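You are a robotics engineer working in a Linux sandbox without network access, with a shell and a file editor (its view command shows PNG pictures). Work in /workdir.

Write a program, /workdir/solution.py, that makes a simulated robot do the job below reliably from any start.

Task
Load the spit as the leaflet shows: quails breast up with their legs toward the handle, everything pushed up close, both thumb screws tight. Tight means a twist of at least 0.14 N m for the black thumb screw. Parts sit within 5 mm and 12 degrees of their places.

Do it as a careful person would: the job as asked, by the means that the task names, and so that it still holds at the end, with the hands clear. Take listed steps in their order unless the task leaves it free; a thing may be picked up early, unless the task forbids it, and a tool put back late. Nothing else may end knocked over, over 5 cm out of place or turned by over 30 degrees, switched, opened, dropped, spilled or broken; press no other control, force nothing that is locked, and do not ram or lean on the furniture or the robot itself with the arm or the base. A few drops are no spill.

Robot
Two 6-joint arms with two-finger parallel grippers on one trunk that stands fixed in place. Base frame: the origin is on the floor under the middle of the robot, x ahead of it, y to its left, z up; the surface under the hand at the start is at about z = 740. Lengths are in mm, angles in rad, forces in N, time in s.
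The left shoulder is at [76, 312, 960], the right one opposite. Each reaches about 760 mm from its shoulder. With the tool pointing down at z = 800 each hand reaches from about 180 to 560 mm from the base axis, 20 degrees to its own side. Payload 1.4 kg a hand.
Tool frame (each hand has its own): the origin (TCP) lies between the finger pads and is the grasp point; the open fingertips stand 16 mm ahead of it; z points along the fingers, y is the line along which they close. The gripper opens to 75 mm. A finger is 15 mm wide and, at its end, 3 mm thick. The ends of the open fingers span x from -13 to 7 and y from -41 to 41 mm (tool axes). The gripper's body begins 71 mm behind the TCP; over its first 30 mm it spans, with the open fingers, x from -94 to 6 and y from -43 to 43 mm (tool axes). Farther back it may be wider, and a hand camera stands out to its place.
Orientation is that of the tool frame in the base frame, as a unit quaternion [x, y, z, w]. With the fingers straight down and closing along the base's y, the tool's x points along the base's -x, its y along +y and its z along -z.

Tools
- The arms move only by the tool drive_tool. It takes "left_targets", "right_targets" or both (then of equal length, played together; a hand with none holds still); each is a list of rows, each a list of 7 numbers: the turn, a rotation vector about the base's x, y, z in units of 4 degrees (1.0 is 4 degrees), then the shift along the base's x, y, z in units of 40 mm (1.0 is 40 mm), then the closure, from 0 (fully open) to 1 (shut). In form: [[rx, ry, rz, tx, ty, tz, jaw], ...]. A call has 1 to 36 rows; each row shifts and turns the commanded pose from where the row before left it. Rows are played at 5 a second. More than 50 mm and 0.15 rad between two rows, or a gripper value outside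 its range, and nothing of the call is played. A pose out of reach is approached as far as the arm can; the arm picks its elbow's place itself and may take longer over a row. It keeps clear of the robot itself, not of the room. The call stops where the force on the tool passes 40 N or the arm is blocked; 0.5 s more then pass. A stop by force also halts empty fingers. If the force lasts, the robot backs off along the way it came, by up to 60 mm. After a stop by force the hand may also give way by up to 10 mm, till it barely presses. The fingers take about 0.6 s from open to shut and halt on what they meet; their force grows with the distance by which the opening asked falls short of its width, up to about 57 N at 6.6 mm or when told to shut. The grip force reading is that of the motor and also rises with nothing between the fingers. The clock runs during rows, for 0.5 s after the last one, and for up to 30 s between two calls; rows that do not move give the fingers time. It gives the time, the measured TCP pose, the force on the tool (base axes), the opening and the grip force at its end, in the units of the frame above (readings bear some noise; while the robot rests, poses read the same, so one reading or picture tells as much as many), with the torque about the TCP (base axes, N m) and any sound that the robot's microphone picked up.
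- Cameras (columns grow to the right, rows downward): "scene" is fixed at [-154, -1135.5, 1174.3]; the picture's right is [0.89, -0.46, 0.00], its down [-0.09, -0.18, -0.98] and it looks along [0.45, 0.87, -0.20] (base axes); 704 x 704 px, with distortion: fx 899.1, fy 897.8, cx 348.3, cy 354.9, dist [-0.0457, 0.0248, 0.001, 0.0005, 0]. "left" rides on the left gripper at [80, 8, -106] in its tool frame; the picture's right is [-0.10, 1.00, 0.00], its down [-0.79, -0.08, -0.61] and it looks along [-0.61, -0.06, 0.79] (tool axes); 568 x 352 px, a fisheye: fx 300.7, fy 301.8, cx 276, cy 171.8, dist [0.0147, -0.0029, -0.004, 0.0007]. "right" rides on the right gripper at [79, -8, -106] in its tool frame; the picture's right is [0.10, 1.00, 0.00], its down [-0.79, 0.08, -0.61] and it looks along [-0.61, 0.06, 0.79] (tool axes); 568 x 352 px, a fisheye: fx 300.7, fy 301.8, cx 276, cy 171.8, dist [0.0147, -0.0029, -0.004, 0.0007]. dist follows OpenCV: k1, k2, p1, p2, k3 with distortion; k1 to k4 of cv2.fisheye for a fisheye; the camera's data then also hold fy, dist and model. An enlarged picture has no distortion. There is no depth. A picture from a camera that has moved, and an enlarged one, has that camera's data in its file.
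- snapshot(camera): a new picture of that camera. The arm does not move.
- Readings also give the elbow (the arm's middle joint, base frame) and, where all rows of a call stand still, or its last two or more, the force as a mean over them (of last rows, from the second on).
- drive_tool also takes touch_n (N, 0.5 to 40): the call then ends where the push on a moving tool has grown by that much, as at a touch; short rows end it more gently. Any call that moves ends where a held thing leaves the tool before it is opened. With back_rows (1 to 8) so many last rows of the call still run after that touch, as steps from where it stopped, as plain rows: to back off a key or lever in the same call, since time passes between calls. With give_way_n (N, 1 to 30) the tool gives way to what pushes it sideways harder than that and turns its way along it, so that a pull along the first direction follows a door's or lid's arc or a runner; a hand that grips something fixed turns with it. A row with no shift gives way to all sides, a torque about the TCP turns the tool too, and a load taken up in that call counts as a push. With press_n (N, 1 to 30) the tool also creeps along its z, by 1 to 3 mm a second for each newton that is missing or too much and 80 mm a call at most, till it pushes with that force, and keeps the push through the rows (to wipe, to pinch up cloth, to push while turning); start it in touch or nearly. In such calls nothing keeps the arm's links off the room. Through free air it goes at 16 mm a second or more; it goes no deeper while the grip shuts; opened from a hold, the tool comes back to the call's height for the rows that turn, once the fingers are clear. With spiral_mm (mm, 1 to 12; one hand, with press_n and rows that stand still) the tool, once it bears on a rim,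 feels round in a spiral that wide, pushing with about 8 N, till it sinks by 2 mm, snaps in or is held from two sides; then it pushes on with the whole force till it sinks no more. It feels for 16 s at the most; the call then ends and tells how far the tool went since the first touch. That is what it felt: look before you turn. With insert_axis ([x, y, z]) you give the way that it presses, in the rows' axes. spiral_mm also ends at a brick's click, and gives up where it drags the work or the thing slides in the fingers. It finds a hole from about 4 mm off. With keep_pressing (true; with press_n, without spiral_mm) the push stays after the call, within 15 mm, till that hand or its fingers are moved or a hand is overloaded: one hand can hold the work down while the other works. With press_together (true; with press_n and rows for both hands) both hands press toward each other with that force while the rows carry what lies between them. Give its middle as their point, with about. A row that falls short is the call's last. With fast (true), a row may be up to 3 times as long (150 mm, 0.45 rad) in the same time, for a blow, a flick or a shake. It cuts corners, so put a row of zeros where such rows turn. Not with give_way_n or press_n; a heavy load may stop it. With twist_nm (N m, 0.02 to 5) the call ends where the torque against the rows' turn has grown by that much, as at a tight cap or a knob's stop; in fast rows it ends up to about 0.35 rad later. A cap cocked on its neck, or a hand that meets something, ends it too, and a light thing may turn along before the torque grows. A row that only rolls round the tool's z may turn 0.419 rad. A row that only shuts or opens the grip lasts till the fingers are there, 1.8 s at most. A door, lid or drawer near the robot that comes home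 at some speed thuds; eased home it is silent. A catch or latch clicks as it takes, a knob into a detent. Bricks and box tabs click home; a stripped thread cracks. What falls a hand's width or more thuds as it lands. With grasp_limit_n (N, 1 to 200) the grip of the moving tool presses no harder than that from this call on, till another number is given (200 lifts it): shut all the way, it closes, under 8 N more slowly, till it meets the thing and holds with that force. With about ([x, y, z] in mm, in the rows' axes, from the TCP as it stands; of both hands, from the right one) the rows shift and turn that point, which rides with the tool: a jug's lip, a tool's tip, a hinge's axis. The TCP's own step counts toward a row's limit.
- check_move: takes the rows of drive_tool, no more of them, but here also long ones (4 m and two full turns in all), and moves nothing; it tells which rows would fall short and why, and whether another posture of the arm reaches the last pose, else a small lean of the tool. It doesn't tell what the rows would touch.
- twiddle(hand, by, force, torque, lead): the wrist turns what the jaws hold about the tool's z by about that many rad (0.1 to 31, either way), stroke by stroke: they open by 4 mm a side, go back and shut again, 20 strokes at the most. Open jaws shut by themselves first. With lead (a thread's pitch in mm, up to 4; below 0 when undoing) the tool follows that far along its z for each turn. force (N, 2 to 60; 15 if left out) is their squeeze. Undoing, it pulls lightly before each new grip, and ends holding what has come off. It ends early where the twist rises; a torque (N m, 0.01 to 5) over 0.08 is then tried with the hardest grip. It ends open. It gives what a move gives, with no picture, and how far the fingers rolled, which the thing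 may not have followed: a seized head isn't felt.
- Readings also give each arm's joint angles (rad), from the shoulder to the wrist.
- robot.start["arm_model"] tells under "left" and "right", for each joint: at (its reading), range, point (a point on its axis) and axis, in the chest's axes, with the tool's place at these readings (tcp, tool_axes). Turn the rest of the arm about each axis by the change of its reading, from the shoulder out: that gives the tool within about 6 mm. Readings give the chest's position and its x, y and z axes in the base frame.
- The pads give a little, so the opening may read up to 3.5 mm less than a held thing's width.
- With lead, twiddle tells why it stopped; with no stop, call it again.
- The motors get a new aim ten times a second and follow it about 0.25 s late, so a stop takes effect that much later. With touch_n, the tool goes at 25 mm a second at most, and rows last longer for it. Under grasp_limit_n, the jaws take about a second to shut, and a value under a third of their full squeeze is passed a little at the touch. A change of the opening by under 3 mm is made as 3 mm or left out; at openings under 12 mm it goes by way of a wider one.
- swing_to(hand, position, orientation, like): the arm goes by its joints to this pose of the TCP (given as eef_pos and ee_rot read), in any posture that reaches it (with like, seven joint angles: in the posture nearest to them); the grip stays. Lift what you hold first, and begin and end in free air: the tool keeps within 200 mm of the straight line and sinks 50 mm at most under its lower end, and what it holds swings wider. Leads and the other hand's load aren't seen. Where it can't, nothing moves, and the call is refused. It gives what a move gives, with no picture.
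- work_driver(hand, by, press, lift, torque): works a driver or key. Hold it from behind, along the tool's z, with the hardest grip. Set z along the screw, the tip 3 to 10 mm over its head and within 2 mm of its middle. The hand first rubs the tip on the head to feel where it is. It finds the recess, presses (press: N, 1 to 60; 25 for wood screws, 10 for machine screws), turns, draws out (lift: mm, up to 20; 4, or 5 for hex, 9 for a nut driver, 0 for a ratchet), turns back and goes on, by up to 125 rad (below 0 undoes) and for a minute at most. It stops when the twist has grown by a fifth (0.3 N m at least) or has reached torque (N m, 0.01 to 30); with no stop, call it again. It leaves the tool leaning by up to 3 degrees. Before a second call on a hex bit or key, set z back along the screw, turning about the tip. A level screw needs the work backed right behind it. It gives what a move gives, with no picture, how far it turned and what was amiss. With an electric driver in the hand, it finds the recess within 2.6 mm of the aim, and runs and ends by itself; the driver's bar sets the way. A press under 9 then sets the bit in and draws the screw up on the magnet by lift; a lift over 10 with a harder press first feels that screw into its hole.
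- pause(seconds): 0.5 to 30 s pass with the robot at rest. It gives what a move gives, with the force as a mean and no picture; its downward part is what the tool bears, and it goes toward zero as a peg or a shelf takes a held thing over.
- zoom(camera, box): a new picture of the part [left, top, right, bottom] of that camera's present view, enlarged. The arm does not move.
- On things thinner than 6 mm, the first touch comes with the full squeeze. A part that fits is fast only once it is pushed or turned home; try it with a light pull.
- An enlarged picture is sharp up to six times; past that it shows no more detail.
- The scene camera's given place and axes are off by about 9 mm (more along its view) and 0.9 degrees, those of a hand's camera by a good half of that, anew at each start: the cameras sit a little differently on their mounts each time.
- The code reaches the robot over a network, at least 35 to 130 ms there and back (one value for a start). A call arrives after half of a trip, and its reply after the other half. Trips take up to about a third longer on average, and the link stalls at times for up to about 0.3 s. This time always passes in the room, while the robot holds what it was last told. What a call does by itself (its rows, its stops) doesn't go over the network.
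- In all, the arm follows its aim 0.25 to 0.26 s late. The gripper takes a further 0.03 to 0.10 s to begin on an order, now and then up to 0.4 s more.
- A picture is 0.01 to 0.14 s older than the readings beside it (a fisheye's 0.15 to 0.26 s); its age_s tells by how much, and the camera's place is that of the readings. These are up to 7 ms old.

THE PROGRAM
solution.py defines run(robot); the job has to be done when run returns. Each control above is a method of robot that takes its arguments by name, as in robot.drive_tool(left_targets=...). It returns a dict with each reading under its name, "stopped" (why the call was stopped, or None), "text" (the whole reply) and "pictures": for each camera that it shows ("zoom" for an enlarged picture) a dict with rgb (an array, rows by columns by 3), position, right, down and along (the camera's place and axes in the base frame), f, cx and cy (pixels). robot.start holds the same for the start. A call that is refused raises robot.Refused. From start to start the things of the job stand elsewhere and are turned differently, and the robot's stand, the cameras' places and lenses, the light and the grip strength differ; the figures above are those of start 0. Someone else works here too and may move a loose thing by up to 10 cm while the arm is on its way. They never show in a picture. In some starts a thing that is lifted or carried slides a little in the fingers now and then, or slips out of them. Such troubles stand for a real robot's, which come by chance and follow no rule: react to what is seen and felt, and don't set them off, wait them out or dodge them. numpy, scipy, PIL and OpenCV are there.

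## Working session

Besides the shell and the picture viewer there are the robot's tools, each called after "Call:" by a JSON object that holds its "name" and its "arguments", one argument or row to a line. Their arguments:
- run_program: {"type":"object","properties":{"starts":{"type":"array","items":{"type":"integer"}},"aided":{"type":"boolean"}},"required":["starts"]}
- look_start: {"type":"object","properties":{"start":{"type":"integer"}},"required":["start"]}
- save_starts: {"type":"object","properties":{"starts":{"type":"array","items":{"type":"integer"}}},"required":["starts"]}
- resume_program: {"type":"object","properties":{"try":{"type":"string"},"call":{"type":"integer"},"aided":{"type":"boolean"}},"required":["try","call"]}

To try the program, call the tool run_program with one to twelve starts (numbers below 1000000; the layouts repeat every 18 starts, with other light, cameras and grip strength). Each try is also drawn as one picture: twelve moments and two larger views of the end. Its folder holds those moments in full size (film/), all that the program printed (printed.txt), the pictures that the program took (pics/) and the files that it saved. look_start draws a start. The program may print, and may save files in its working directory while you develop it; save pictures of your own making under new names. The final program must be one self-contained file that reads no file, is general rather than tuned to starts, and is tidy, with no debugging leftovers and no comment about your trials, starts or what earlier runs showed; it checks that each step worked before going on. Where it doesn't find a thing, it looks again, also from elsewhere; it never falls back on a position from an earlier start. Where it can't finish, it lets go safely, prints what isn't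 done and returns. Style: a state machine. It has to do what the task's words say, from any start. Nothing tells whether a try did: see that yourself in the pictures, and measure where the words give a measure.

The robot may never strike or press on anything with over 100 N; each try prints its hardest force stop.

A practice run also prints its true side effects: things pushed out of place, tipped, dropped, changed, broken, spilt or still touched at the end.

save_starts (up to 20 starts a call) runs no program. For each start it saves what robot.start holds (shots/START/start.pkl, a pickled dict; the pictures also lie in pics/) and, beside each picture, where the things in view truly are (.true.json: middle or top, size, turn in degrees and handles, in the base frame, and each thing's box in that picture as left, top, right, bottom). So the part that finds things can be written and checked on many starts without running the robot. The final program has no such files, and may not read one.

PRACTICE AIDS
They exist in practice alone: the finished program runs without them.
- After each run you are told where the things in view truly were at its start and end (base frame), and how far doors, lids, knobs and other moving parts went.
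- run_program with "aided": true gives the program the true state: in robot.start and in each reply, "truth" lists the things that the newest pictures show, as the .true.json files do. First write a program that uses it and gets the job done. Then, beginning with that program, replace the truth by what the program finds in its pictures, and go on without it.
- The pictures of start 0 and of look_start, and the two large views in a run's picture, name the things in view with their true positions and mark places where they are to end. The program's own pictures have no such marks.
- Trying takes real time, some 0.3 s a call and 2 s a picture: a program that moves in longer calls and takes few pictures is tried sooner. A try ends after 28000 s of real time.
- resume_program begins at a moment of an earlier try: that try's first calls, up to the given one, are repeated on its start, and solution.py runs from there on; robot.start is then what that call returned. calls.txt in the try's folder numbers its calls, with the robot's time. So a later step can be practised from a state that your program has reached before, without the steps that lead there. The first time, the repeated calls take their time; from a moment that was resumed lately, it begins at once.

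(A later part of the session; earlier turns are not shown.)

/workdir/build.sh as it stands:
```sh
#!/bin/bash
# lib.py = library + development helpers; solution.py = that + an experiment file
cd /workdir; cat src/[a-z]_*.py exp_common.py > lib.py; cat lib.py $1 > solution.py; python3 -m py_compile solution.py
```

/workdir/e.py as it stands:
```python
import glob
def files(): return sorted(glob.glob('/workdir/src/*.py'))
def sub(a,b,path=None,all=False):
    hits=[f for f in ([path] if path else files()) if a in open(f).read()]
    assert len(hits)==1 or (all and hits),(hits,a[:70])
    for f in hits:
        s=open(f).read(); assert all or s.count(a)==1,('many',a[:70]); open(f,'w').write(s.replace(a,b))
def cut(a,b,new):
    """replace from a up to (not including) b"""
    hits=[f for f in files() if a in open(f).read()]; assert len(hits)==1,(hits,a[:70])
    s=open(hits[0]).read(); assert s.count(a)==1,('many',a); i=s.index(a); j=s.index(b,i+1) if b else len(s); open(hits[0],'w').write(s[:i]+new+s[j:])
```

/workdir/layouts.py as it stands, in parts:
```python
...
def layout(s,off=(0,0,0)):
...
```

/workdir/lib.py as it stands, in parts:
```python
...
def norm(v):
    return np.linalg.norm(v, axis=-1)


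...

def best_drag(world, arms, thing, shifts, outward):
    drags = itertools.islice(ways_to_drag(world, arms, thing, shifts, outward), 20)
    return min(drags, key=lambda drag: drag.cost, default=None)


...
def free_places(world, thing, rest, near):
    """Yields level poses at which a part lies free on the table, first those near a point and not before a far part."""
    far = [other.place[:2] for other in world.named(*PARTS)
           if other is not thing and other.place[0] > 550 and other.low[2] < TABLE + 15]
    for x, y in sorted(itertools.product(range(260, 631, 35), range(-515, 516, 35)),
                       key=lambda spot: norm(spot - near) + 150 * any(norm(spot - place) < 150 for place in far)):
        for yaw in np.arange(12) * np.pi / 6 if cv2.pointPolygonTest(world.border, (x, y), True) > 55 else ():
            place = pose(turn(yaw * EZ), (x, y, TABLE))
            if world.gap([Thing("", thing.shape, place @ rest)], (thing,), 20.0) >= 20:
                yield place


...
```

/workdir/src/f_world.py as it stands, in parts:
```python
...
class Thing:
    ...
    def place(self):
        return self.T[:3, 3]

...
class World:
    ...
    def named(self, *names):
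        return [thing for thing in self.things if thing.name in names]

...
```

```bash
cd /workdir && cat > t64.py <<'E'
from layouts import *
for s in range(18):
    j=layout(s); b=np.array(j.world.border).reshape(-1,2); h=j.world.named('handle')[0]
    print(s,b.min(0),b.max(0),len(b),'handle',h.place[:2],round(57.3*np.arctan2(h.T[1,0],h.T[0,0])),'rod',j.rod.place[:2])
E
timeout 200 python t64.py; cat src/f_world.py
```

```text
0 [ 276.  -546.6] [886.8 682.4] 17 handle [ 510. -325.] 177 rod [540. 340.]
1 [ 229.4 -648. ] [887.2 581.5] 19 handle [ 591. -343.] 131 rod [490. 240.]
2 [ 327.3 -592.8] [870.5 630.1] 14 handle [ 592. -299.] -84 rod [590. 290.]
3 [ 278.2 -649.4] [904.9 579. ] 19 handle [ 637. -360.] 170 rod [540. 240.]
4 [ 230.3 -496.7] [885.  712.2] 15 handle [ 321. -194.] 103 rod [490. 390.]
5 [ 276.6 -647. ] [862.  581.3] 13 handle [ 491. -357.] 171 rod [540. 240.]
6 [ 230.2 -593.3] [874.2 634.3] 16 handle [ 430. -166.] 81 rod [490. 290.]
7 [ 277.1 -543.5] [884.2 680.6] 14 handle [ 598. -269.] -108 rod [540. 340.]
8 [ 278.5 -545. ] [895.6 682.7] 19 handle [518. -45.] 45 rod [540. 340.]
9 [ 277.8 -727.9] [885.4 480. ] 14 handle [ 626. -556.] 158 rod [540. 140.]
10 [ 277.7 -647.3] [898.3 580.3] 16 handle [476.  68.] 89 rod [540. 240.]
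11 [ 277.  -593.3] [884.9 632.8] 16 handle [ 499. -347.] 94 rod [540. 290.]
12 [ 375.  -544.4] [898.8 689.4] 21 handle [ 599. -263.] -115 rod [640. 340.]
13 [ 326.5 -544.7] [883.3 676.9] 18 handle [ 429. -375.] -20 rod [590. 340.]
14 [ 326.8 -645.8] [884.  579.5] 20 handle [ 696. -381.] 57 rod [590. 240.]
15 [ 229.  -545.9] [883.  684.1] 17 handle [ 481. -214.] -20 rod [490. 340.]
16 [ 276.5 -593.1] [889.4 630.3] 16 handle [ 553. -439.] 81 rod [540. 290.]
17 [ 327.2 -692.8] [877.7 530.6] 16 handle [ 634. -146.] 101 rod [590. 190.]

# ---------------------------------------------------------------------------
# The room as far as it is known, and moves that keep clear of it
# ---------------------------------------------------------------------------
class Thing:
    def __init__(self, name, shape, T):
        self.name, self.shape = name, shape
        self.put(T)

    def put(self, T):
        self.T = T
        corners = apply(T, self.shape.corners)
        self.low, self.high = corners.min(0), corners.max(0)

    @property
    def place(self):
        return self.T[:3, 3]

    def hides(self, points, eye, grow=-0.3):
        into = inverse(self.T)
        return self.shape.hides(apply(into, points), apply(into, eye), grow)

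    def gap(self, other, enough):
        if (self.low > other.high + enough).any() or (other.low > self.high + enough).any():
            return enough
        T = inverse(self.T) @ other.T
        return min(self.shape.clearance(apply(T, other.shape.hull), enough),
                   other.shape.clearance(apply(inverse(T), self.shape.hull), enough))


def hand_at(T, opening):
    return [Thing("finger", FINGERS[side], T @ pose(None, EY * side * opening / 2)) for side in (1, -1)] + [
        Thing("palm", PALM, T)]


PARKED = np.array([-0.95, -0.1, 1.85, 1.3, 1.57, -0.5])
READY = np.array([-0.1, -0.05, 1.75, 1.2, 1.57, 0.0])
ROOMY, TABLE = 14.0, 740.0


class World:
    def __init__(self):
        self.things = [Thing("robot", ROBOT_BASE, np.eye(4))]
        self.bad_poses = []

    def failure(self, tool, text):
        """Notes a pose of the tool that has led to a trouble, and returns that trouble."""
        self.bad_poses.append(tool)
        return Trouble(text)

    def failures_near(self, tool):
        return sum(norm(tool[:3, 3] - T[:3, 3]) < 14 and (tool * T)[:3, :3].sum() > 2.9 for T in self.bad_poses)

    def beside(self, arm):
        """The world with an arm's hand in it, for the other arm to move in."""
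        world = copy.copy(self)
        world.things = self.things + hand_at(arm.tool, arm.width) + [Thing("wrist", WRIST, arm.tool)]
        return world

    def named(self, *names):
        return [thing for thing in self.things if thing.name in names]

    def gap(self, pieces, skip=(), enough=ROOMY):
        """The least distance from the pieces to the things that are not skipped."""
        least = enough
        for thing in self.things:
            if thing not in skip:
                for piece in pieces:
                    least = min(least, piece.gap(thing, max(least, 0.0)))
        return least

    def arm_gap(self, arm, q, enough=ROOMY, opening=None):
        """The room round a hand and its load; height above the table counts for less, as things may be moved on it."""
        T = arm.tool_at(q)
        pieces = hand_at(T, arm.width if opening is None else opening)
        if arm.held:
            pieces.append(Thing(arm.held.name, arm.held.shape, T @ inverse(arm.grasp)))
        return self.gap(pieces, (arm.held,), min(enough, 0.35 * (min(piece.low[2] for piece in pieces) - TABLE)))

    def escape(self, arm, q):
        """Postures, a small step apart, that lead from q out to where there is room."""
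        start, first = arm.tool_at(q), self.arm_gap(arm, q)
        out = unit(unit((shoulder(arm.side) - start[:3, 3]) * [1, 1, 0]) + EZ - 2 * start[:3, 2])
        sizes = np.repeat([0.08, 9.0], 3)
        moves = np.r_[np.diag(sizes), -np.diag(sizes), [np.r_[0, 0, 0, 9 * way] for way in (out, -start[:3, 2])]]
        queue, seen, best = [(0.0, 0, np.zeros(6), [q], first)], set(), (first, [q])
        for _ in range(120):
            if not queue or best[0] >= ROOMY:
                break
            _, _, offset, way, gap = heapq.heappop(queue)
            best = max(best, (gap, way), key=lambda entry: entry[0])
            for move in offset + moves if gap < ROOMY else ():
                cell = tuple(np.rint(1.5 * move / sizes))
                q = None if cell in seen else arm.reach(pose(turn(move[:3]) @ start[:3, :3], start[:3, 3] + move[3:]), 0.03)
                seen.add(cell)
                room = -np.inf if q is None else self.arm_gap(arm, q)
                if room > min(first, 3.0) - 1.5:
                    heapq.heappush(queue, (0.1 * len(way) - room - 0.07 * move[3:] @ out, len(seen), move, way + [q], room))
        return best[1]

    def stopovers(self, arm, ends, count):
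        """Postures by way of which an arm may go between two ends, each after its penalty."""
        chance = np.random.default_rng(0)
        yield 0, READY
        for q in ends:
            T = arm.tool_at(q)
            inward = unit((shoulder(arm.side) - T[:3, 3]) * [1, 1, 0])
            for shift in (-50 * T[:3, 2], 50 * EZ + 15 * inward, 120 * EZ + 50 * inward, 30 * EZ + 90 * inward, 70 * inward):
                yield 0, arm.reach(shifted(T, shift))
            for _ in range(count):
                shift = chance.normal(40 * (EZ + inward), 50)
                yield 250, arm.reach(pose(turn(chance.normal(0, 0.25, 3)) @ T[:3, :3], T[:3, 3] + shift))
                yield 250, arm.reach(arm.tool_at(chance.normal(q - [0, 0.15, 0, 0, 0, 0], [0.06, 0.06, 0.06, 0.12, 0.12, 0.12])))

    def connect(self, arm, ends, count):
        """A chain of postures between two ends, with room to spare from each to the next; None if none is found."""
        stops = [(0, q) for q in ends] + [stop for stop in self.stopovers(arm, ends, count) if stop[1] is not None]
        penalties, stops = (np.array(column) for column in zip(*stops))
        lengths = norm((stops[:, None] - stops) * [500, 500, 400, 250, 200, 110])

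        @functools.cache
        def room(a, b):
            least = ROOMY
            for share in sorted(np.linspace(0, 1, int(lengths[a, b] / 20) + 2), key=lambda share: share * 5.1 % 1):
                least = self.arm_gap(arm, stops[a] + (stops[b] - stops[a]) * share, least) if least > 0.5 * most - 1 else least
            return least

        most = min(self.arm_gap(arm, q) for q in ends)
        for needed in (most - 2, 0.5 * most - 1):
            costs = lengths + 60 + penalties
            for _ in range(600):
                towards, way = dijkstra(costs.T, indices=1, return_predecessors=True)[1], [0]
                if towards[0] < 0:
                    break
                while way[-1] != 1:
                    way.append(towards[way[-1]])
                blocked = next((leg for leg in zip(way, way[1:]) if room(*sorted(leg)) <= needed), None)
                if not blocked:
                    return list(stops[way])
                costs[blocked] = costs[blocked[::-1]] = np.inf
                costs[:, [stop for stop in blocked if room(stop, stop) <= needed]] = np.inf
        return None

    def route(self, arm, goal):
        """Joint postures, one for each row, that lead to the goal."""
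        out, back = self.escape(arm, arm.q), self.escape(arm, goal)
        stops = self.connect(arm, (out[-1], back[-1]), 10) or self.connect(arm, (out[-1], back[-1]), 45)
        if not stops:
            raise Trouble("no clear way for the %s arm" % arm.name)
        return out[1:] + [q for a, b in zip(stops, stops[1:]) for q in arm.joint_path(b, start=a)] + back[-2::-1]

    def travel(self, arm, goal):
        for _ in range(3):
            arm.keep_in_step()
            arm.follow(self.route(arm, goal))
            if arm.in_step and np.abs(arm.q - goal).max() < 0.04:
                return
            arm.in_step = False
        raise Trouble("the %s arm does not get to where it is sent" % arm.name)

    def hidden(self, point, eye, target):
        near = point + 22 * unit(eye - point)
        return any(thing.hides(near[None], eye, 3)[0] for thing in self.things if thing not in target)

    def screen(self, views, point, radius, target=()):
        """Tells the views which things may hide part of what lies round a point."""
        for view in views:
            line = np.linspace(point, view.eye, 12)
            view.screens = [thing for thing in self.things if thing not in target and
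                            ((line > thing.low - radius) & (line < thing.high + radius)).all(1).any()]
        return views

    def viewpoint(self, arm, point, target=(), unlike=(), distance=190.0, wish=None):
        """A posture in which the hand's camera sees a point: about along wish, or else not along the lines in unlike."""
        options = []
        for roll, tilt, toward in itertools.product(np.arange(-2.4, 2.5, 0.4), (0.0, 0.3, 0.6, 0.9), np.arange(8) * np.pi / 4):
            R = turn(tilt * np.array([np.cos(toward), np.sin(toward), 0])) @ turn(roll * EZ) @ np.diag([-1.0, 1, -1])
            line = R @ arm.mount[:3, :3] @ unit([0, -0.27, 1])
            if wish is None:
                cost = 6 * max([line @ other - 0.7 for other in unlike] + [0]) + 4 * max(line[2] + 0.75, 0)
            else:
                cost = 3 * norm(line - wish)
            for far in (1.0, 1.35, 1.8) if cost < 2.5 and (tilt or not toward) else ():
                eye = point - line * distance * far
                q = arm.reach(pose(R, eye - R @ arm.mount[:3, 3]), 0.1)
                if q is not None:
                    options.append((cost + 0.25 * norm(q - arm.q) + 1.2 * far, q, eye))
        for _, q, eye in sorted(options, key=lambda option: option[0]):
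            if self.arm_gap(arm, q, 20) >= 20 and not self.hidden(point, eye, target):
                return q
        raise Trouble("the %s hand finds no place to look from" % arm.name)
```

```bash
cd /workdir && cat > ed22.py <<'E'
from e import *
sub('''    def named(self, *names):
        return [thing for thing in self.things if thing.name in names]
''','''    def named(self, *names):
        return [thing for thing in self.things if thing.name in names]

    def margin(self, point):
        """How far inside the table's border a point lies."""
        return cv2.pointPolygonTest(self.border, (float(point[0]), float(point[1])), True)
''')
sub('''if cv2.pointPolygonTest(world.border, (x, y), True) > 55 else ():''','''if world.margin((x, y)) > 55 else ():''')
sub('''def best_drag(world, arms, thing, shifts, outward):
''','''def best_drag(world, arms, thing, shifts, outward):
    shifts = [shift for shift in shifts if world.margin(thing.place + shift) > min(norm(shift), 70)]
''')
sub('''        self.bad_poses = []
''','''        self.border, self.bad_poses = None, []
''')
E
python ed22.py; grep -n "pointPolygonTest\|\.border" src/*.py; ./build.sh exp9.py; sleep 45; grep -v "watch\|spike\|swing" o1.txt | tail -22 | cut -c1-150; cat src/k_rod.py
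```

```text
src/f_world.py:44:        self.border, self.bad_poses = None, []
src/f_world.py:65:        return cv2.pointPolygonTest(self.border, (float(point[0]), float(point[1])), True)
src/j_scan.py:30:        self.border = self.table_border(known) if border is None else border
src/j_scan.py:31:        self.open = self.footprint([self.border[:, 0]], 12)
src/j_scan.py:187:        chart = self.chart(views, self.world.border)
src/j_scan.py:200:        world.border = chart.border
   DRAG
   transfer handle [ 686. -186.] -> [ 675.9 -190.3] clear 2s
   DRAG
   transfer handle [ 675.9 -190.3] -> [ 657.3 -162.7] clear 2s
   DRAG
   transfer handle [ 657.3 -162.7] -> [ 647.2 -167. ] clear 3s
   DRAG
   transfer handle [ 647.2 -167. ] -> [ 637.1 -171.3] clear 4s
   DRAG
   transfer handle [ 637.1 -171.3] -> [ 605.2 -124. ] clear 8s
   DRAG
   transfer handle [ 605.2 -124. ] -> [586.7 -96.5] clear 3s
   DRAG
   transfer handle [586.7 -96.5] -> [ 576.5 -100.8] clear 2s
   DRAG
   transfer handle [ 576.5 -100.8] -> [ 566.4 -105.1] clear 2s
   transfer bearing [509. 253.] -> [505.  80.] fetch 2s
   transfer end fork [575.  322.8] -> [400. -60.] fetch 1s
   DRAG
   transfer handle [ 566.4 -105.1] -> [ 556.3 -109.4] fetch 2s
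   lift cost 2.9 handle right transfer
   transfer handle [ 556.3 -109.4] -> [470. -60.] fetch 1s


# ---------------------------------------------------------------------------
# Working along the rod (s: mm from the collar)
# ---------------------------------------------------------------------------
Step = collections.namedtuple("Step", "name seat flip entry")
Step.__doc__ = """entry: how far before its seat a part meets the tines or the quail before it."""
LEAFLET_STEPS = [Step("bearing", 12, UNTURNED, 0), Step("end fork", 35, UNTURNED, 0), Step("quail", 93, UNTURNED, 35),
                 Step("double fork", 147, UNTURNED, 20), Step("quail", 201, UNTURNED, 35),
                 Step("double fork", 255, UNTURNED, 20), Step("quail", 309, UNTURNED, 35),
                 Step("end fork", 367, HALF_TURN, 20), Step("handle", 430, UNTURNED, 0)]
QUAIL_REAR_WALLS, QUAIL_SAG, QUAIL_MIDDLE = 29.0, 1.5, 4.5 * EZ
TIPPED, WEDGED = 0.2, 0.49  # Off the rod's middle a quail rolls until its slot wedges on the rod.


def poor_view(arm, tool):
    """How badly a hand at a pose in a quail's frame sees how the quail lies across the rod."""
    look = -unit((tool @ arm.mount)[:3, 3])[0]
    return 4 * max(look - 0.63, 0) + 2 * max(-look - 0.25, 0) + 4 * max(abs(np.arctan2(tool[1, 2], -tool[2, 2])) - 0.87, 0)


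class Loader(Finder):
    """Threading parts onto the rod and pushing them home."""

    def __init__(self, robot):
        super().__init__(robot)
        self.loaded = []

    @property
    def along(self):
        return self.rod.T[:3, 0]

    def slot(self, s, aside=0.0, height=0.0):
        return self.rod.T @ pose(None, (s, aside, height))

    def on_rod(self, T):
        return inverse(self.rod.T) @ T

    def station(self, T):
        return self.on_rod(T)[0, 3]

    def roll(self, T):
        return np.arcsin(self.on_rod(T)[2, 1])

    def across_sight(self, eye):
        return unit(np.cross(eye - self.rod.place, self.along))

    def rod_error(self, view, s, covers):
        """How far across the line of sight a view shows the rod from its known place."""
        stations = np.arange(max(s - 130, 2), min(s + 130, self.length - POINT_LENGTH), 1.5)
        across, shifts = self.across_sight(view.eye), np.arange(-22, 23) * 0.25
        eye, scores, lines = apply(inverse(self.rod.T), view.eye), -0.004 * shifts ** 2 - 9 * (np.abs(shifts) > 4), 0
        for corner in square(0, 4, 4):
            points = apply(self.rod.T, stations[:, None] * EX + corner)
            keep = view.shows(view.project(points), 4) & ((eye * corner).max() > 20)
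            for thing in covers:
                keep[keep] = ~thing.hides(points[keep], view.eye, 1.5)
            if keep.sum() >= 7:
                pixels = view.project(points[keep, None] + shifts[:, None] * across)
                normals = unit(view.project(points[keep] + self.along) - view.project(points[keep]))[:, ::-1] * [1, -1]
                slopes = sample(view.slopes(max(0.9, 0.3 * view.scale(points[keep].mean(0)))), pixels)
                strength = norm(np.einsum("nskc,nk->nsc", slopes.reshape(*pixels.shape, 3), normals))
                crest = strength / np.maximum(cv2.dilate(strength, np.ones((1, 7), np.uint8)), 1e-6)
                scores += (crest ** 2 * strength ** 2 / (strength ** 2 + FAINT_EDGE ** 2)).mean(0)
                lines += 1
        return across * shifts[scores.argmax()] * (lines > 1 and scores.max() > 0.45 * lines)

    def fit_on_rod(self, name, T, views, reach):
        """The pose of a part on the rod, up to reach mm along it from T, and the share of its edges that were found."""
        seen, axes, yaws = self.on_rod(T), self.rod.T[:3, :3].T, [pose(turn(yaw * EZ)) for yaw in (0, -0.07, 0.07)]
        if name != "quail":
            flip = max((a @ b for a in (UNTURNED, HALF_TURN) for b in QUARTER_ROLLS), key=lambda T: np.trace(T.T @ seen))
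            return locate(name, [self.slot(seen[0, 3]) @ yaw @ flip for yaw in yaws], grid([reach, 0, 0], 1.0) @ axes, views,
                          (0.1, 0.02, 0.07, 4, 0.5, 0.5))
        near, far, fits = self.roll(T) + np.array([0, -0.2, 0.2]), np.array([0, -WEDGED, WEDGED]), []
        for rolls in (near, far) if len(views) == 1 else (np.r_[near, far],):
            if not any(found > 0.46 for _, found in fits):
                guesses = [self.slot(seen[0, 3], -10 * roll, -QUAIL_SAG) @ yaw @ rolled(roll) for roll in rolls for yaw in yaws]
                fits.append(locate(name, guesses, grid([reach, 9, 3], 1.4) @ axes, views, (0.15, 0.025, 0.1, 5, 5, 4.5)))
        return max(fits, key=lambda fit: fit[1] + 0.05 * (fit is fits[0]))

    def against_rod(self, arm, T, view):
        """The held part's pose T, corrected by how far the view shows the rod from its known place."""
        return shifted(T, -self.rod_error(view, self.station(T), self.loaded + [Thing("", arm.held.shape, T)]))

    def sight(self, arm):
        """Measures where the held quail is on the rod, and takes that into the grasp if it is seen well."""
        view = self.view_of_hold(arm)
        T, found = self.fit_on_rod("quail", arm.held_pose, [view], 22)
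        if found > 0.42:
            T, inward = self.against_rod(arm, T, view), np.cross(self.along, self.across_sight(view.eye))
            T = turned(T, (np.clip(self.roll(T), -WEDGED, WEDGED) - self.roll(T)) * self.along, apply(T, QUAIL_MIDDLE))
            T = shifted(T, inward * (inward @ difference(arm.held_pose, T)[3:]))  # One view tells little of depth,
            sag, slant = 0.8 * QUAIL_SAG * (abs(self.roll(T)) < TIPPED), inward @ T[:3, 2]  # but the rod is in the slot.
            miss = apply(inverse(T), self.slot(self.station(T))[:3, 3])[2] - sag
            arm.grasp = inverse(shifted(T, inward * miss * slant / max(slant ** 2, 0.4))) @ arm.tool

    def seat(self, step):
        """Where the next part comes to a stop, going by the part before it or, for the handle, by the rod's point."""
        if step.name == "handle":
            return step.seat + self.length - ROD_LENGTH
        return step.seat + (self.station(self.loaded[-1].T) - LEAFLET_STEPS[len(self.loaded) - 1].seat if self.loaded else 0)

    def anchor(self, arm):
        """Takes into the grasp that the rod runs through the middle of the held part."""
        T = arm.held_pose
        arm.grasp = inverse(pose(T[:3, :3], self.slot(self.station(T))[:3, 3])) @ arm.tool

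    def stops(self, step):
        """Where a part waits before the point, and where it is safely on the rod."""
        lead = -apply(step.flip, kind_of(step.name).shape.corners)[:, 0].min()
        return self.length + lead + 22, max(self.length - 32, step.seat)

    def can_pass(self, arm, tool, width, name, margin=0.09):
        """Whether a hand at work on the rod reaches a pose, can draw back from it, and clears what lies on the table."""
        ignored = [thing for thing in self.world.things if thing.low[2] > TABLE + 40 or thing is arm.held or
                   (name == "handle" and thing.name in PARTS)]
        return all(arm.reach(backed(tool, back), margin) is not None for back in (0, 25)) and \
            self.world.gap(hand_at(tool, width + 8), ignored, 5.0) > 2.5

    def rod_mounts(self, step):
        kind, mounts = kind_of(step.name), []
        waiting, safe = self.stops(step)
        for arm, option in itertools.product(self.arms, kind.mounts):
            if all(self.can_pass(arm, self.slot(s) @ option.T, option.width, step.name, 0.1)
                   for s in np.linspace(waiting, safe - 8, 4)):
                cost = option.cost + 4 * abs(option.T[0, 2]) * (step.name == "quail")  # Held aslant, a quail pivots.
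                mounts += [Mount(arm, option._replace(T=inverse(flip) @ option.T, cost=cost), flip)
                           for flip in (step.flip @ alike for alike in kind.alike)]
        return mounts

    def off_rod(self, T):
        return norm(self.on_rod(T)[1:3, 3])

    def work_in(self, arm, step, flip, s):
        """With the rod's point in the held part: rolls it, a little more each time, until the square section goes in."""
        rolls = (0, 0.14, -0.14, 0.3, -0.3, 0.55, 0.78, -0.78, -0.55)
        for roll in rolls[:{"quail": 1, "bearing": None}.get(step.name, 5)]:
            grasp = inverse(flip) @ rolled(roll) @ flip @ arm.grasp
            start = self.slot(s, *self.on_rod(arm.held_pose)[1:3, 3] * 0.7) @ flip @ grasp
            if self.can_pass(arm, start, arm.width, step.name, 0.04):
                arm.glide(start, 8)
                if arm.slide(start, -self.along, 17, 9, 9) > 13:
                    arm.grasp = grasp
                    return True
        return False

    def thread(self, arm, step, flip):
        """Brings the held part over the rod's point."""
        waiting, safe = self.stops(step)
        mouth = self.length + kind_of(step.name).half
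        self.go(arm, self.slot(waiting) @ flip @ arm.grasp)
        for lift in (0, -2, 2):
            arm.glide_toward(self.slot(mouth + 9) @ flip @ arm.grasp, 12)
            view = self.check_hold(arm)
            arm.grasp = inverse(self.against_rod(arm, arm.held_pose, view)) @ arm.tool
            start = self.slot(mouth + 5, 0, lift) @ flip @ arm.grasp
            arm.glide_toward(start, 5)
            arm.settle(start, 1.3, 4, [self.along])
            got = arm.slide(start, -self.along, 32, 4, 11)
            if got > 14 and self.off_rod(arm.held_pose) < 7 and (got > 28 or self.work_in(arm, step, flip, mouth - 12)):
                arm.slide(self.slot(mouth - 27) @ flip @ arm.grasp, -self.along, mouth - 27 - safe, 9, 25)
                if self.station(arm.held_pose) < safe + 8 and self.off_rod(arm.held_pose) < 8:
                    return
            arm.slide(arm.tool, self.along, waiting - 10 - self.station(arm.held_pose), 6, 25)
            arm.glide_toward(self.slot(waiting - 10) @ flip @ arm.grasp)
        if step.name == "handle":  # Its square socket may lie the other way.
            arm.grasp = rolled(np.pi / 4) @ arm.grasp
        raise Trouble("the %s does not go onto the rod" % step.name)

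    def farthest(self, arm, option, width, name, s, goal):
        """How far toward the goal an arm can take a grip, given in the rod's frame."""
        while s > goal and self.can_pass(arm, self.slot(max(s - 4, goal)) @ option, width, name):
            s -= 4
        return max(s, goal)

    def least_roll(self, arm, s, roll, grasp, width):
        """The roll to which a hand can bring a quail on the rod back toward level."""
        return next((share * roll for share in (0, 0.25, 0.5, 0.7)
                     if self.can_pass(arm, self.slot(s) @ rolled(share * roll) @ grasp, width, "quail", 0.06)), roll)

    def best_reach(self, thing, options, s, goal, back=0.0, roll=0.0):
        """The arm and the grip that get a part farthest toward the goal, and how far that is.

        The grip must also do for drawing the part back by so many mm, and for undoing a roll."""
        skip, ranked = [self.rod, thing] + self.loaded, []
        for arm, option in itertools.product(self.arms, options):
            cost, grasp = grip_cost(self.world, arm, self.slot(s), option, skip), rolled(-roll) @ option.T
            left = self.least_roll(arm, s, roll, grasp, option.width) if roll and np.isfinite(cost) else 0.0
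            tool = rolled(left) @ grasp
            if np.isfinite(cost) and abs(left) <= 0.8 * abs(roll) and \
                    (not back or self.can_pass(arm, self.slot(s + back) @ tool, option.width, thing.name)):
                end = self.farthest(arm, tool, option.width, thing.name, s, goal)
                if self.world.gap(hand_at(self.slot(end) @ tool, option.width + 8), skip, 3.0) > 2 and \
                        (roll or end <= max(s - 8, goal)):
                    cost += 0.04 * (end - goal) + (end > goal) + poor_view(arm, tool) * (thing.name == "quail")
                    ranked.append((cost + 6 * abs(left), len(ranked), arm, option, end))
        if not ranked:
            raise Trouble("no hand reaches the %s on the rod" % thing.name)
        return min(ranked)[2:]

    def regrip(self, thing, step, flip, back=0.0):
        """Takes hold of a part that is on the rod; returns the arm."""
        s, options = self.station(thing.T), kind_of(step.name).mounts
        if step.name != "quail":
            arm, option, _ = self.best_reach(thing, options, s, min(s, step.seat - 6), back)
            thing.put(self.slot(s) @ flip)
            self.take(arm, thing, option._replace(T=inverse(flip) @ option.T, spare=18 if s > step.seat + 22 else 9), look=False)
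            arm.grasp = inverse(flip) @ option.T
            return arm
        roll = self.roll(thing.T) * (abs(self.roll(thing.T)) > TIPPED)
        options = options + [option._replace(T=rolled(roll) @ option.T) for option in options if roll]
        arm, option, _ = self.best_reach(thing, options, s, min(s, step.seat - 6), back, roll)
        tool = shifted(self.slot(0) @ option.T, apply(thing.T, QUAIL_MIDDLE) - apply(self.rod.T, QUAIL_MIDDLE))
        self.take(arm, thing, option._replace(T=inverse(thing.T) @ tool, spare=18))
        self.sight(arm)
        self.roll_back(arm)
        return arm

    def roll_back(self, arm):
        """Rolls a held quail that has tipped back toward level, as far as the hand can, and onto the rod's middle."""
        s, roll = self.station(arm.held_pose), self.roll(arm.held_pose)
        if abs(roll) > 0.5 * TIPPED:
            arm.glide_toward(self.slot(s) @ rolled(self.least_roll(arm, s, roll, arm.grasp, arm.width)) @ arm.grasp, 10)
            self.sight(arm)

    def carry(self, arm, step, flip):
        """Takes the held part along the rod; tells whether this hand can go on to its seat."""
        soft, s = step.name == "quail", self.station(arm.held_pose)
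        if soft:
            flip = rolled(self.least_roll(arm, s, self.roll(arm.held_pose), arm.grasp, arm.width))
        else:
            self.anchor(arm)
        end = self.farthest(arm, flip @ arm.grasp, arm.width, step.name, s, step.seat - 6)
        stop = max(end, self.seat(step) + (step.entry + 8 if step.entry else -6 if step.name == "handle" else 16))
        if s > stop + 3:
            arm.slide(self.slot(s, 0, -QUAIL_SAG * soft) @ flip @ arm.grasp, -self.along, s - stop, 6, free=s - step.seat)
        if soft:
            self.roll_back(arm)
            end = self.farthest(arm, arm.grasp, arm.width, step.name, stop, step.seat - 6)
            if abs(self.roll(arm.held_pose)) > TIPPED or (s > stop + 30 and poor_view(arm, arm.grasp) > 0.4):
                return False
        return end <= step.seat + (-2 if soft else 6) and self.station(arm.held_pose) < stop + 10

    def draw_back(self, arm, step, flip):
        """Draws the held part clear of the part before it."""
        if step.name != "quail":
            self.anchor(arm)
        arm.slide(arm.tool, self.along, self.seat(step) + step.entry + 12 - self.station(arm.held_pose), 5, 12)

    def tines_aside(self, distance):
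        """How far to the side the last part loaded points, at a distance behind its middle."""
        T = self.on_rod(self.loaded[-1].T)
        return T[1, 3] * (self.loaded[-1].name == "quail") + distance * T[1, 0] / T[0, 0]

    def spike(self, arm, step, offsets):
        """Pushes the held quail onto the tines and up to its seat, feeling for them at some offsets to the side."""
        first = self.seat(step) + step.entry + 6
        if self.station(arm.held_pose) > first - 16:
            for offset in offsets:
                aim = self.slot(first, self.tines_aside(44) + offset, -QUAIL_SAG)
                arm.glide(aim @ arm.grasp, 6)
                self.sight(arm)
                arm.settle(aim @ arm.grasp, 0.9, 4, [self.along, EZ])
                if arm.slide(aim @ arm.grasp, -self.along, 22, 3, 11) > 18:
                    arm.grasp = pose(None, 0.5 * offset * EY) @ arm.grasp
                    break
            else:
                return False
        s = self.station(arm.held_pose)
        arm.slide(self.slot(s, 0, -QUAIL_SAG) @ arm.grasp, -self.along, s - step.seat + 8, 4, 12)
        return True

    def stab(self, arm, step, flip, offsets):
        """Pushes the held fork's tines into the quail before it, as far as the finger between them allows."""
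        first = self.seat(step) + step.entry + 6
        for offset in offsets:
            pointing = pose(turn(-np.clip((self.tines_aside(QUAIL_REAR_WALLS) + offset) / 42, -0.12, 0.12) * EZ - 0.015 * EY))
            aim = self.slot(first) @ pointing @ flip
            self.anchor(arm)
            arm.glide(aim @ arm.grasp, 6)
            self.anchor(arm)
            arm.settle(aim @ arm.grasp, 0.9, 4, self.rod.T[:3, :3].T)
            self.anchor(arm)
            if arm.slide(aim @ arm.grasp, -self.along, step.entry - 1, 3, 10) > step.entry - 6:
                return True
        return False

    def leave_on_rod(self, arm, seated):
        """Lets go of a part on the rod. A quail tips unless it is first set down on the rod's middle."""
        soft = arm.held.name == "quail"
        if soft:
            arm.glide_toward(shifted(arm.tool, -2.5 * EZ), 3, load=np.r_[np.zeros(5), -1.0])
            if not seated:
                self.sight(arm)
            s, _, height = self.on_rod(arm.held_pose)[:3, 3]
            roll = self.least_roll(arm, s, self.roll(arm.held_pose), arm.grasp, arm.width)
            goal = self.slot(s, -0.8 * arm.tool[:3, 2] @ self.rod.T[:3, 1], height) @ rolled(roll) @ arm.grasp
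            if norm(difference(goal, arm.tool)[3:]) > 1.8:
                arm.glide_toward(shifted(goal, 2 * EZ), 4)
            arm.settle(goal, 1.2, 3, [self.along])
        self.let_go(arm, 22 if soft else 6 if seated else 10)

    def push_home(self, thing, step, flip, force):
        """Pushes a part along the rod with the tips of the shut fingers until it stops."""
        for _ in range(3):
            s = self.station(thing.T) + 8
            arm, option, end = self.best_reach(thing, fingertips(step.name), s, step.seat - 9)
            start = self.slot(s) @ option.T
            self.use(arm, 0)
            self.go(arm, backed(start, 25))
            arm.glide(start, 8)
            arm.settle(start, 1.5, 3, [self.along])
            got = arm.slide(start, -self.along, s - end, force, 12, free=s - step.seat - 3)
            thing.put(self.slot(s - got) @ flip)
            arm.withdraw(7 * self.along - 4 * arm.tool[:3, 2])
            arm.withdraw(-25 * arm.tool[:3, 2])
            if got < s - end - 3 or end < step.seat - 4:
                return

    def measure_on_rod(self, things, reach=22):
        """Looks at neighbouring parts on the rod; the last of them may be reach mm from where it is thought to be."""
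        ends = [self.station(things[0].T) - kind_of(things[0].name).half,
                self.station(things[-1].T) + kind_of(things[-1].name).half]
        middle, size = self.slot(np.mean(ends))[:3, 3], ends[1] - ends[0] + 45 + 2 * reach
        covers = list(dict.fromkeys(self.loaded + things))
        views = self.close_views(middle, size, 2, covers + [self.rod], wishes=[unit(self.rod.T[:3, 1] - 1.1 * EZ), -EZ])
        for view in views:
            view.T = shifted(view.T, -self.rod_error(view, np.mean(ends), covers))
        for thing in things[::-1]:
            self.world.screen(views, thing.place, view_size(thing) / 2, [thing] + [self.rod] * (thing.name == "quail"))
            T, found = self.fit_on_rod(thing.name, thing.T, views, reach if thing is things[-1] else 14)
            if found > kind_of(thing.name).sure + 0.05 * (thing.name == "quail"):
                thing.put(T)
            elif thing is things[-1]:
                raise Missing("the %s is not seen on the rod" % thing.name)

    def seek_on_rod(self, thing, step, flip):
        """Looks for a part along the free length of the rod, first where it is thought to be."""
        thought, s = thing.T, self.station(thing.T)
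        others = [other for other in np.arange(step.seat + 25, self.length + 25, 65) if abs(other - s) > 12]
        for station in [s] + sorted(others, key=lambda other: abs(other - s)):
            thing.put(self.slot(station) @ flip)
            with contextlib.suppress(Missing):
                return self.measure_on_rod([thing], 36)
        thing.put(thought)
        raise Missing("the %s is not on the rod" % thing.name)

    def sits_level(self, thing):
        T = self.on_rod(thing.T)
        return thing.name != "quail" or (abs(self.roll(thing.T)) < TIPPED and abs(T[1, 3]) < 3.8 and abs(T[1, 0]) < 0.14)
```

```bash
cd /workdir && grep -n "TROUBLE" runs/054_start36/log.txt | cut -c1-120; ./S 054 36 150 560 190 | head -150
```

```text
144: 702 TROUBLE Trouble the bearing does not go onto the rod ['_run_module_as_main', '_run_code', '<module>', 'mount', 
197: 943 TROUBLE Trouble the bearing does not go onto the rod ['_run_module_as_main', '_run_code', '<module>', 'mount', 
242:1142 TROUBLE Trouble the bearing does not go onto the rod ['_run_module_as_main', '_run_code', '<module>', 'mount', 
283:1317 TROUBLE Trouble the bearing does not go onto the rod ['_run_module_as_main', '_run_code', '<module>', 'mount', 
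320:1461 TROUBLE Trouble the bearing does not go onto the rod ['_run_module_as_main', '_run_code', '<module>', 'mount', 
718:2338 TROUBLE Missing the end fork is not seen on the rod ['_run_module_as_main', '_run_code', '<module>', 'inspect',
730:2355 TROUBLE Missing the end fork is not seen on the rod ['_run_module_as_main', '_run_code', '<module>', 'inspect',
742:2371 TROUBLE Missing the end fork is not seen on the rod ['_run_module_as_main', '_run_code', '<module>', 'inspect',
764:2396 TROUBLE Trouble the right hand finds no place to look from ['<module>', 'fetch', 'observe', 'check_socket', 'cl
 156   identify 3 [403.9 -7.6] 3 0.31 double fork [410.9 -5.4 756.7] x[1.2 57.3 -0.0] z[0.3 0.0 57.3] TRUE [498, 107, 751] y-167 t0
 166   identify 3 [463.5 509.4] 3 0.57 end fork [463.4 509.7 754.3] x[-55.7 13.6 -0.5] z[-0.6 -0.2 57.3] TRUE [451, 513, 756] y167 t0
 176   identify 3 [404.2 21.8] 3 0.00 bearing [418.4 7.4 742.4] x[-57.3 0.4 0.0] z[0.0 0.3 57.3] TRUE [577, 170, 755] y18 t0
 185   identify 3 [493.4 106.3] 3 0.52 double fork [493.5 105.4 752.6] x[-55.8 -13.2 0.9] z[0.6 1.6 57.3] TRUE [498, 107, 751] y-167 t0
 194   identify 3 [574.0 358.0] 3 0.37 double fork [544.3 351.2 745.6] x[-57.3 0.1 -0.4] z[-0.4 -0.4 57.3] TRUE [611, 239, 751] y86 t0
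 204   identify 3 [399.8 -253.3] 3 0.29 double fork [404.7 -248.7 755.8] x[0.0 -57.3 1.7] z[-1.2 1.7 57.3] TRUE [498, 107, 751] y-167 t0
 214   identify 3 [410.0 70.0] 3 0.30 double fork [411.6 42.7 756.9] x[-1.1 -57.3 -0.7] z[0.3 -0.7 57.3] TRUE [498, 107, 751] y-167 t0
 223   identify 3 [335.1 386.4] 3 0.29 double fork [322.3 408.4 744.8] x[0.3 57.3 -0.1] z[-0.4 0.1 57.3] TRUE [611, 239, 751] y86 t0
 232   identify 3 [334.9 442.4] 3 0.40 double fork [318.8 422.2 753.6] x[0.2 -57.3 -0.2] z[1.1 -0.2 57.3] TRUE [611, 239, 751] y86 t0
 241   identify 3 [572.0 432.0] 3 0.19 bearing [564.1 426.5 761.4] x[-0.1 57.3 0.0] z[-0.8 -0.1 57.3] TRUE [577, 170, 755] y18 t0
 242 STATE gauge bearing
 252   gauge fit 0.46
 262   gauge fit 0.74
 262   rod [534.0 340.0 820.1] x[0.1 -57.3 0.3] z[-0.0 0.3 57.3] 446.4180043440969
 263 STATE search bearing
 355   identify 7 [580.0 168.0] 1 0.41 bearing [570.4 170.9 756.1] x[53.4 20.9 1.0] z[-1.2 0.3 57.3] TRUE [577, 170, 755] y18 t0
 355   identify 7 [558.0 170.0] 1 0.44 bearing [571.3 170.4 755.3] x[54.1 18.9 0.7] z[-0.9 0.4 57.3] TRUE [577, 170, 755] y18 t0
 355   identify 7 [572.0 158.0] 2 0.44 bearing [570.9 170.7 755.2] x[53.8 19.8 0.5] z[-0.7 0.3 57.3] TRUE [577, 170, 755] y18 t0
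 355   identify 7 [572.0 180.0] 2 0.43 bearing [570.2 170.7 756.7] x[-54.0 -19.1 -0.6] z[-0.9 0.6 57.3] TRUE [577, 170, 755] y18 t0
 355   identify 7 [604.0 220.0] 2 0.54 double fork [604.6 238.0 750.1] x[3.5 57.2 -2.1] z[1.2 2.0 57.3] TRUE [611, 239, 751] y86 t0
 355   identify 7 [552.0 170.0] 2 0.40 bearing [571.9 170.5 754.9] x[54.2 18.6 0.5] z[-0.5 -0.2 57.3] TRUE [577, 170, 755] y18 t0
 355   identify 7 [408.0 70.0] 2 0.42 double fork [404.6 43.4 750.4] x[0.9 57.3 0.5] z[0.5 -0.5 57.3] TRUE [498, 107, 751] y-167 t0
 355   identify 7 [398.0 -282.0] 2 0.47 double fork [399.9 -251.6 745.8] x[2.4 57.2 -0.7] z[0.1 0.7 57.3] TRUE [498, 107, 751] y-167 t0
 355   identify 6 [408.0 -54.0] 2 0.50 double fork [403.4 -54.0 748.8] x[-1.4 -57.3 0.9] z[0.0 0.9 57.3] TRUE [498, 107, 751] y-167 t0
 367   identify 3 [604.6 238.0] 3 0.54 double fork [608.3 238.2 750.2] x[-3.6 -57.2 -0.4] z[0.2 -0.4 57.3] TRUE [611, 239, 751] y86 t0
 376   identify 3 [571.3 170.4] 1 0.70 bearing [572.6 170.8 753.9] x[-54.3 -18.2 -0.0] z[0.7 -2.0 57.3] TRUE [577, 170, 755] y18 t0
 377 STATE clear bearing
 383   observe double fork 0.65 [495.0 105.8 750.6] y-166.6 r[-0.8 -0.3 0.1] d[-1.8 0.0 -0.4] TRUE [498, 107, 751] y-167 t0
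 383   transfer right c2.4 [5.9 -1.2 10.6] x[42.1 -14.7 -36.0] z[-35.3 7.7 -44.5] to [470.0 -165.0 752.4] x[-0.0 -55.5 14.2] z[0.0 14.2 55.5] 0.2s
 388   last_look double fork 0.67 [494.7 103.3 749.5] y-166.6 r[-0.6 0.1 -0.1] d[0.8 2.3 -1.3] TRUE [498, 107, 751] y-167 t0
 391   took right double fork 27.6 [5.9 -1.2 10.6] x[42.1 -14.7 -36.0] z[-35.3 7.7 -44.5]
 396   slide right 8.5/9.0 r[0.0 0.0 0.4] d[-0.8 1.3 0.0] 27.6
 396   let_go double fork [503.1 -66.2 -72.1] x[55.6 0.2 13.8] z[-13.8 -0.0 55.6]
 406   observe double fork 0.72 [468.2 -165.6 751.8] y-106.0 r[-0.5 -0.0 -16.4] d[2.0 -1.0 0.8] TRUE [472, -165, 751] y-107 t0
 407 STATE clear bearing
 414   observe double fork 0.68 [609.5 238.6 748.9] y-94.1 r[0.3 -0.4 -0.5] d[-0.5 1.2 -1.3] TRUE [611, 239, 751] y86 t0
 414   transfer left c1.6 [0.3 -6.0 15.0] x[-0.0 -50.1 -27.9] z[-2.0 27.9 -50.0] to [470.0 -60.0 751.0] x[-0.0 -57.3 0.0] z[0.0 0.0 57.3] 0.3s
 418   last_look double fork 0.64 [605.8 238.8 747.9] y-94.2 r[-0.4 0.2 -0.2] d[-0.1 -3.2 -2.2] TRUE [611, 239, 751] y86 t0
 425   took left double fork 13.4 [0.3 -6.0 15.0] x[-0.0 -50.1 -27.9] z[-2.0 27.9 -50.0]
 429   settle miss 3.3 r[0.1 0.1 0.0] d[1.0 0.6 -3.1] put_down
 432   slide left 8.0/9.0 r[0.4 0.6 0.1] d[-2.6 2.1 0.0] 13.4
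 432   let_go double fork [397.2 -67.8 -72.5] x[57.3 -0.1 -0.8] z[0.8 0.6 57.3]
 442   observe double fork 0.74 [471.5 -58.0 750.2] y-88.5 r[0.2 0.6 1.4] d[-0.2 3.4 -0.8] TRUE [474, -56, 751] y92 t0
 443 STATE clear bearing
 443 STATE fetch bearing
 451   observe bearing 0.81 [572.9 169.3 753.7] y-161.6 r[-2.2 -0.3 -0.1] d[0.2 1.5 -0.2] TRUE [577, 170, 755] y18 t0
 456   last_look bearing 0.83 [572.2 169.4 752.1] y-160.9 r[0.3 -0.2 0.6] d[0.5 0.1 -2.3] TRUE [577, 170, 755] y18 t0
 465   slide left 9.1/14.5 r[-0.3 -0.8 -0.1] d[1.9 -0.9 0.4] 0.0
 469   dragged bearing left [556.0 167.9 777.2] x[11.7 -56.0 -2.7] z[54.6 12.0 -12.5] [-35.0 -0.1 0.0] [542.2 165.8 755.0]
 478   observe bearing 0.58 [544.3 169.9 752.4] y-162.2 r[0.8 -0.4 -0.6] d[-3.3 -3.3 -2.6] TRUE [547, 172, 755] y18 t0
 482   last_look bearing 0.91 [541.6 170.2 752.5] y-162.2 r[-0.0 -0.3 0.0] d[2.4 -0.5 -1.5] TRUE [547, 172, 755] y18 t0
 491   slide left 7.9/14.5 r[-0.1 -0.6 -0.1] d[1.6 -1.3 0.1] 0.0
 495   dragged bearing left [534.7 169.7 780.8] x[-0.0 57.3 -0.0] z[48.8 0.0 -30.0] [-90.0 -0.2 0.0] [459.5 157.4 755.0]
 503   observe bearing 0.73 [458.2 170.4 754.9] y-161.8 r[-1.0 0.5 0.5] d[-2.7 -9.2 8.9] TRUE [462, 171, 755] y18 t0
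 503   transfer left c0.8 [-0.1 3.7 6.2] x[-0.0 -55.4 14.8] z[2.6 -14.7 -55.3] to [470.0 45.0 755.0] x[-28.7 -49.6 -0.0] z[-35.1 20.3 40.5] 8.0s
 507   last_look bearing 0.90 [457.9 169.1 754.8] y-161.9 r[0.0 -0.3 0.2] d[0.7 0.7 -0.9] TRUE [462, 171, 755] y18 t0
 514   took left bearing 23.8 [-0.1 3.7 6.2] x[-0.0 -55.4 14.8] z[2.6 -14.7 -55.3]
 518   settle miss 3.2 r[0.2 -0.1 0.2] d[-0.7 0.9 -2.9] put_down
 522   slide left 6.6/9.0 r[-0.0 -0.4 -0.0] d[0.9 -0.5 0.0] 23.8
 522   let_go bearing [295.0 -63.8 -66.4] x[49.5 -28.8 -0.4] z[-20.2 -35.3 40.4]
 533   observe bearing 0.76 [470.3 43.8 755.0] y-120.6 r[-0.6 -0.2 -0.7] d[0.9 0.2 -0.2] TRUE [474, 44, 755] y59 t0
 538   last_look bearing 0.91 [472.1 40.6 754.5] y-120.7 r[-0.0 -0.3 0.2] d[1.9 1.9 -2.6] TRUE [474, 44, 755] y59 t0
 543   took right bearing 23.3 [-0.0 16.2 17.6] x[-0.0 45.3 -35.1] z[0.0 -35.1 -45.3]
 546   check_hold bearing 0.75 [468.4 41.9 779.0] y-120.9 r[-0.1 0.3 -0.2] d[-0.0 -2.0 1.6] TRUE [471, 44, 778] y59 t1
 547 STATE mount bearing
 551   check_hold bearing 0.74 [531.0 -126.7 818.0] y90.5 r[-0.1 0.2 0.0] d[0.1 -0.9 -0.3] TRUE [535, -126, 818] y-90 t44
```

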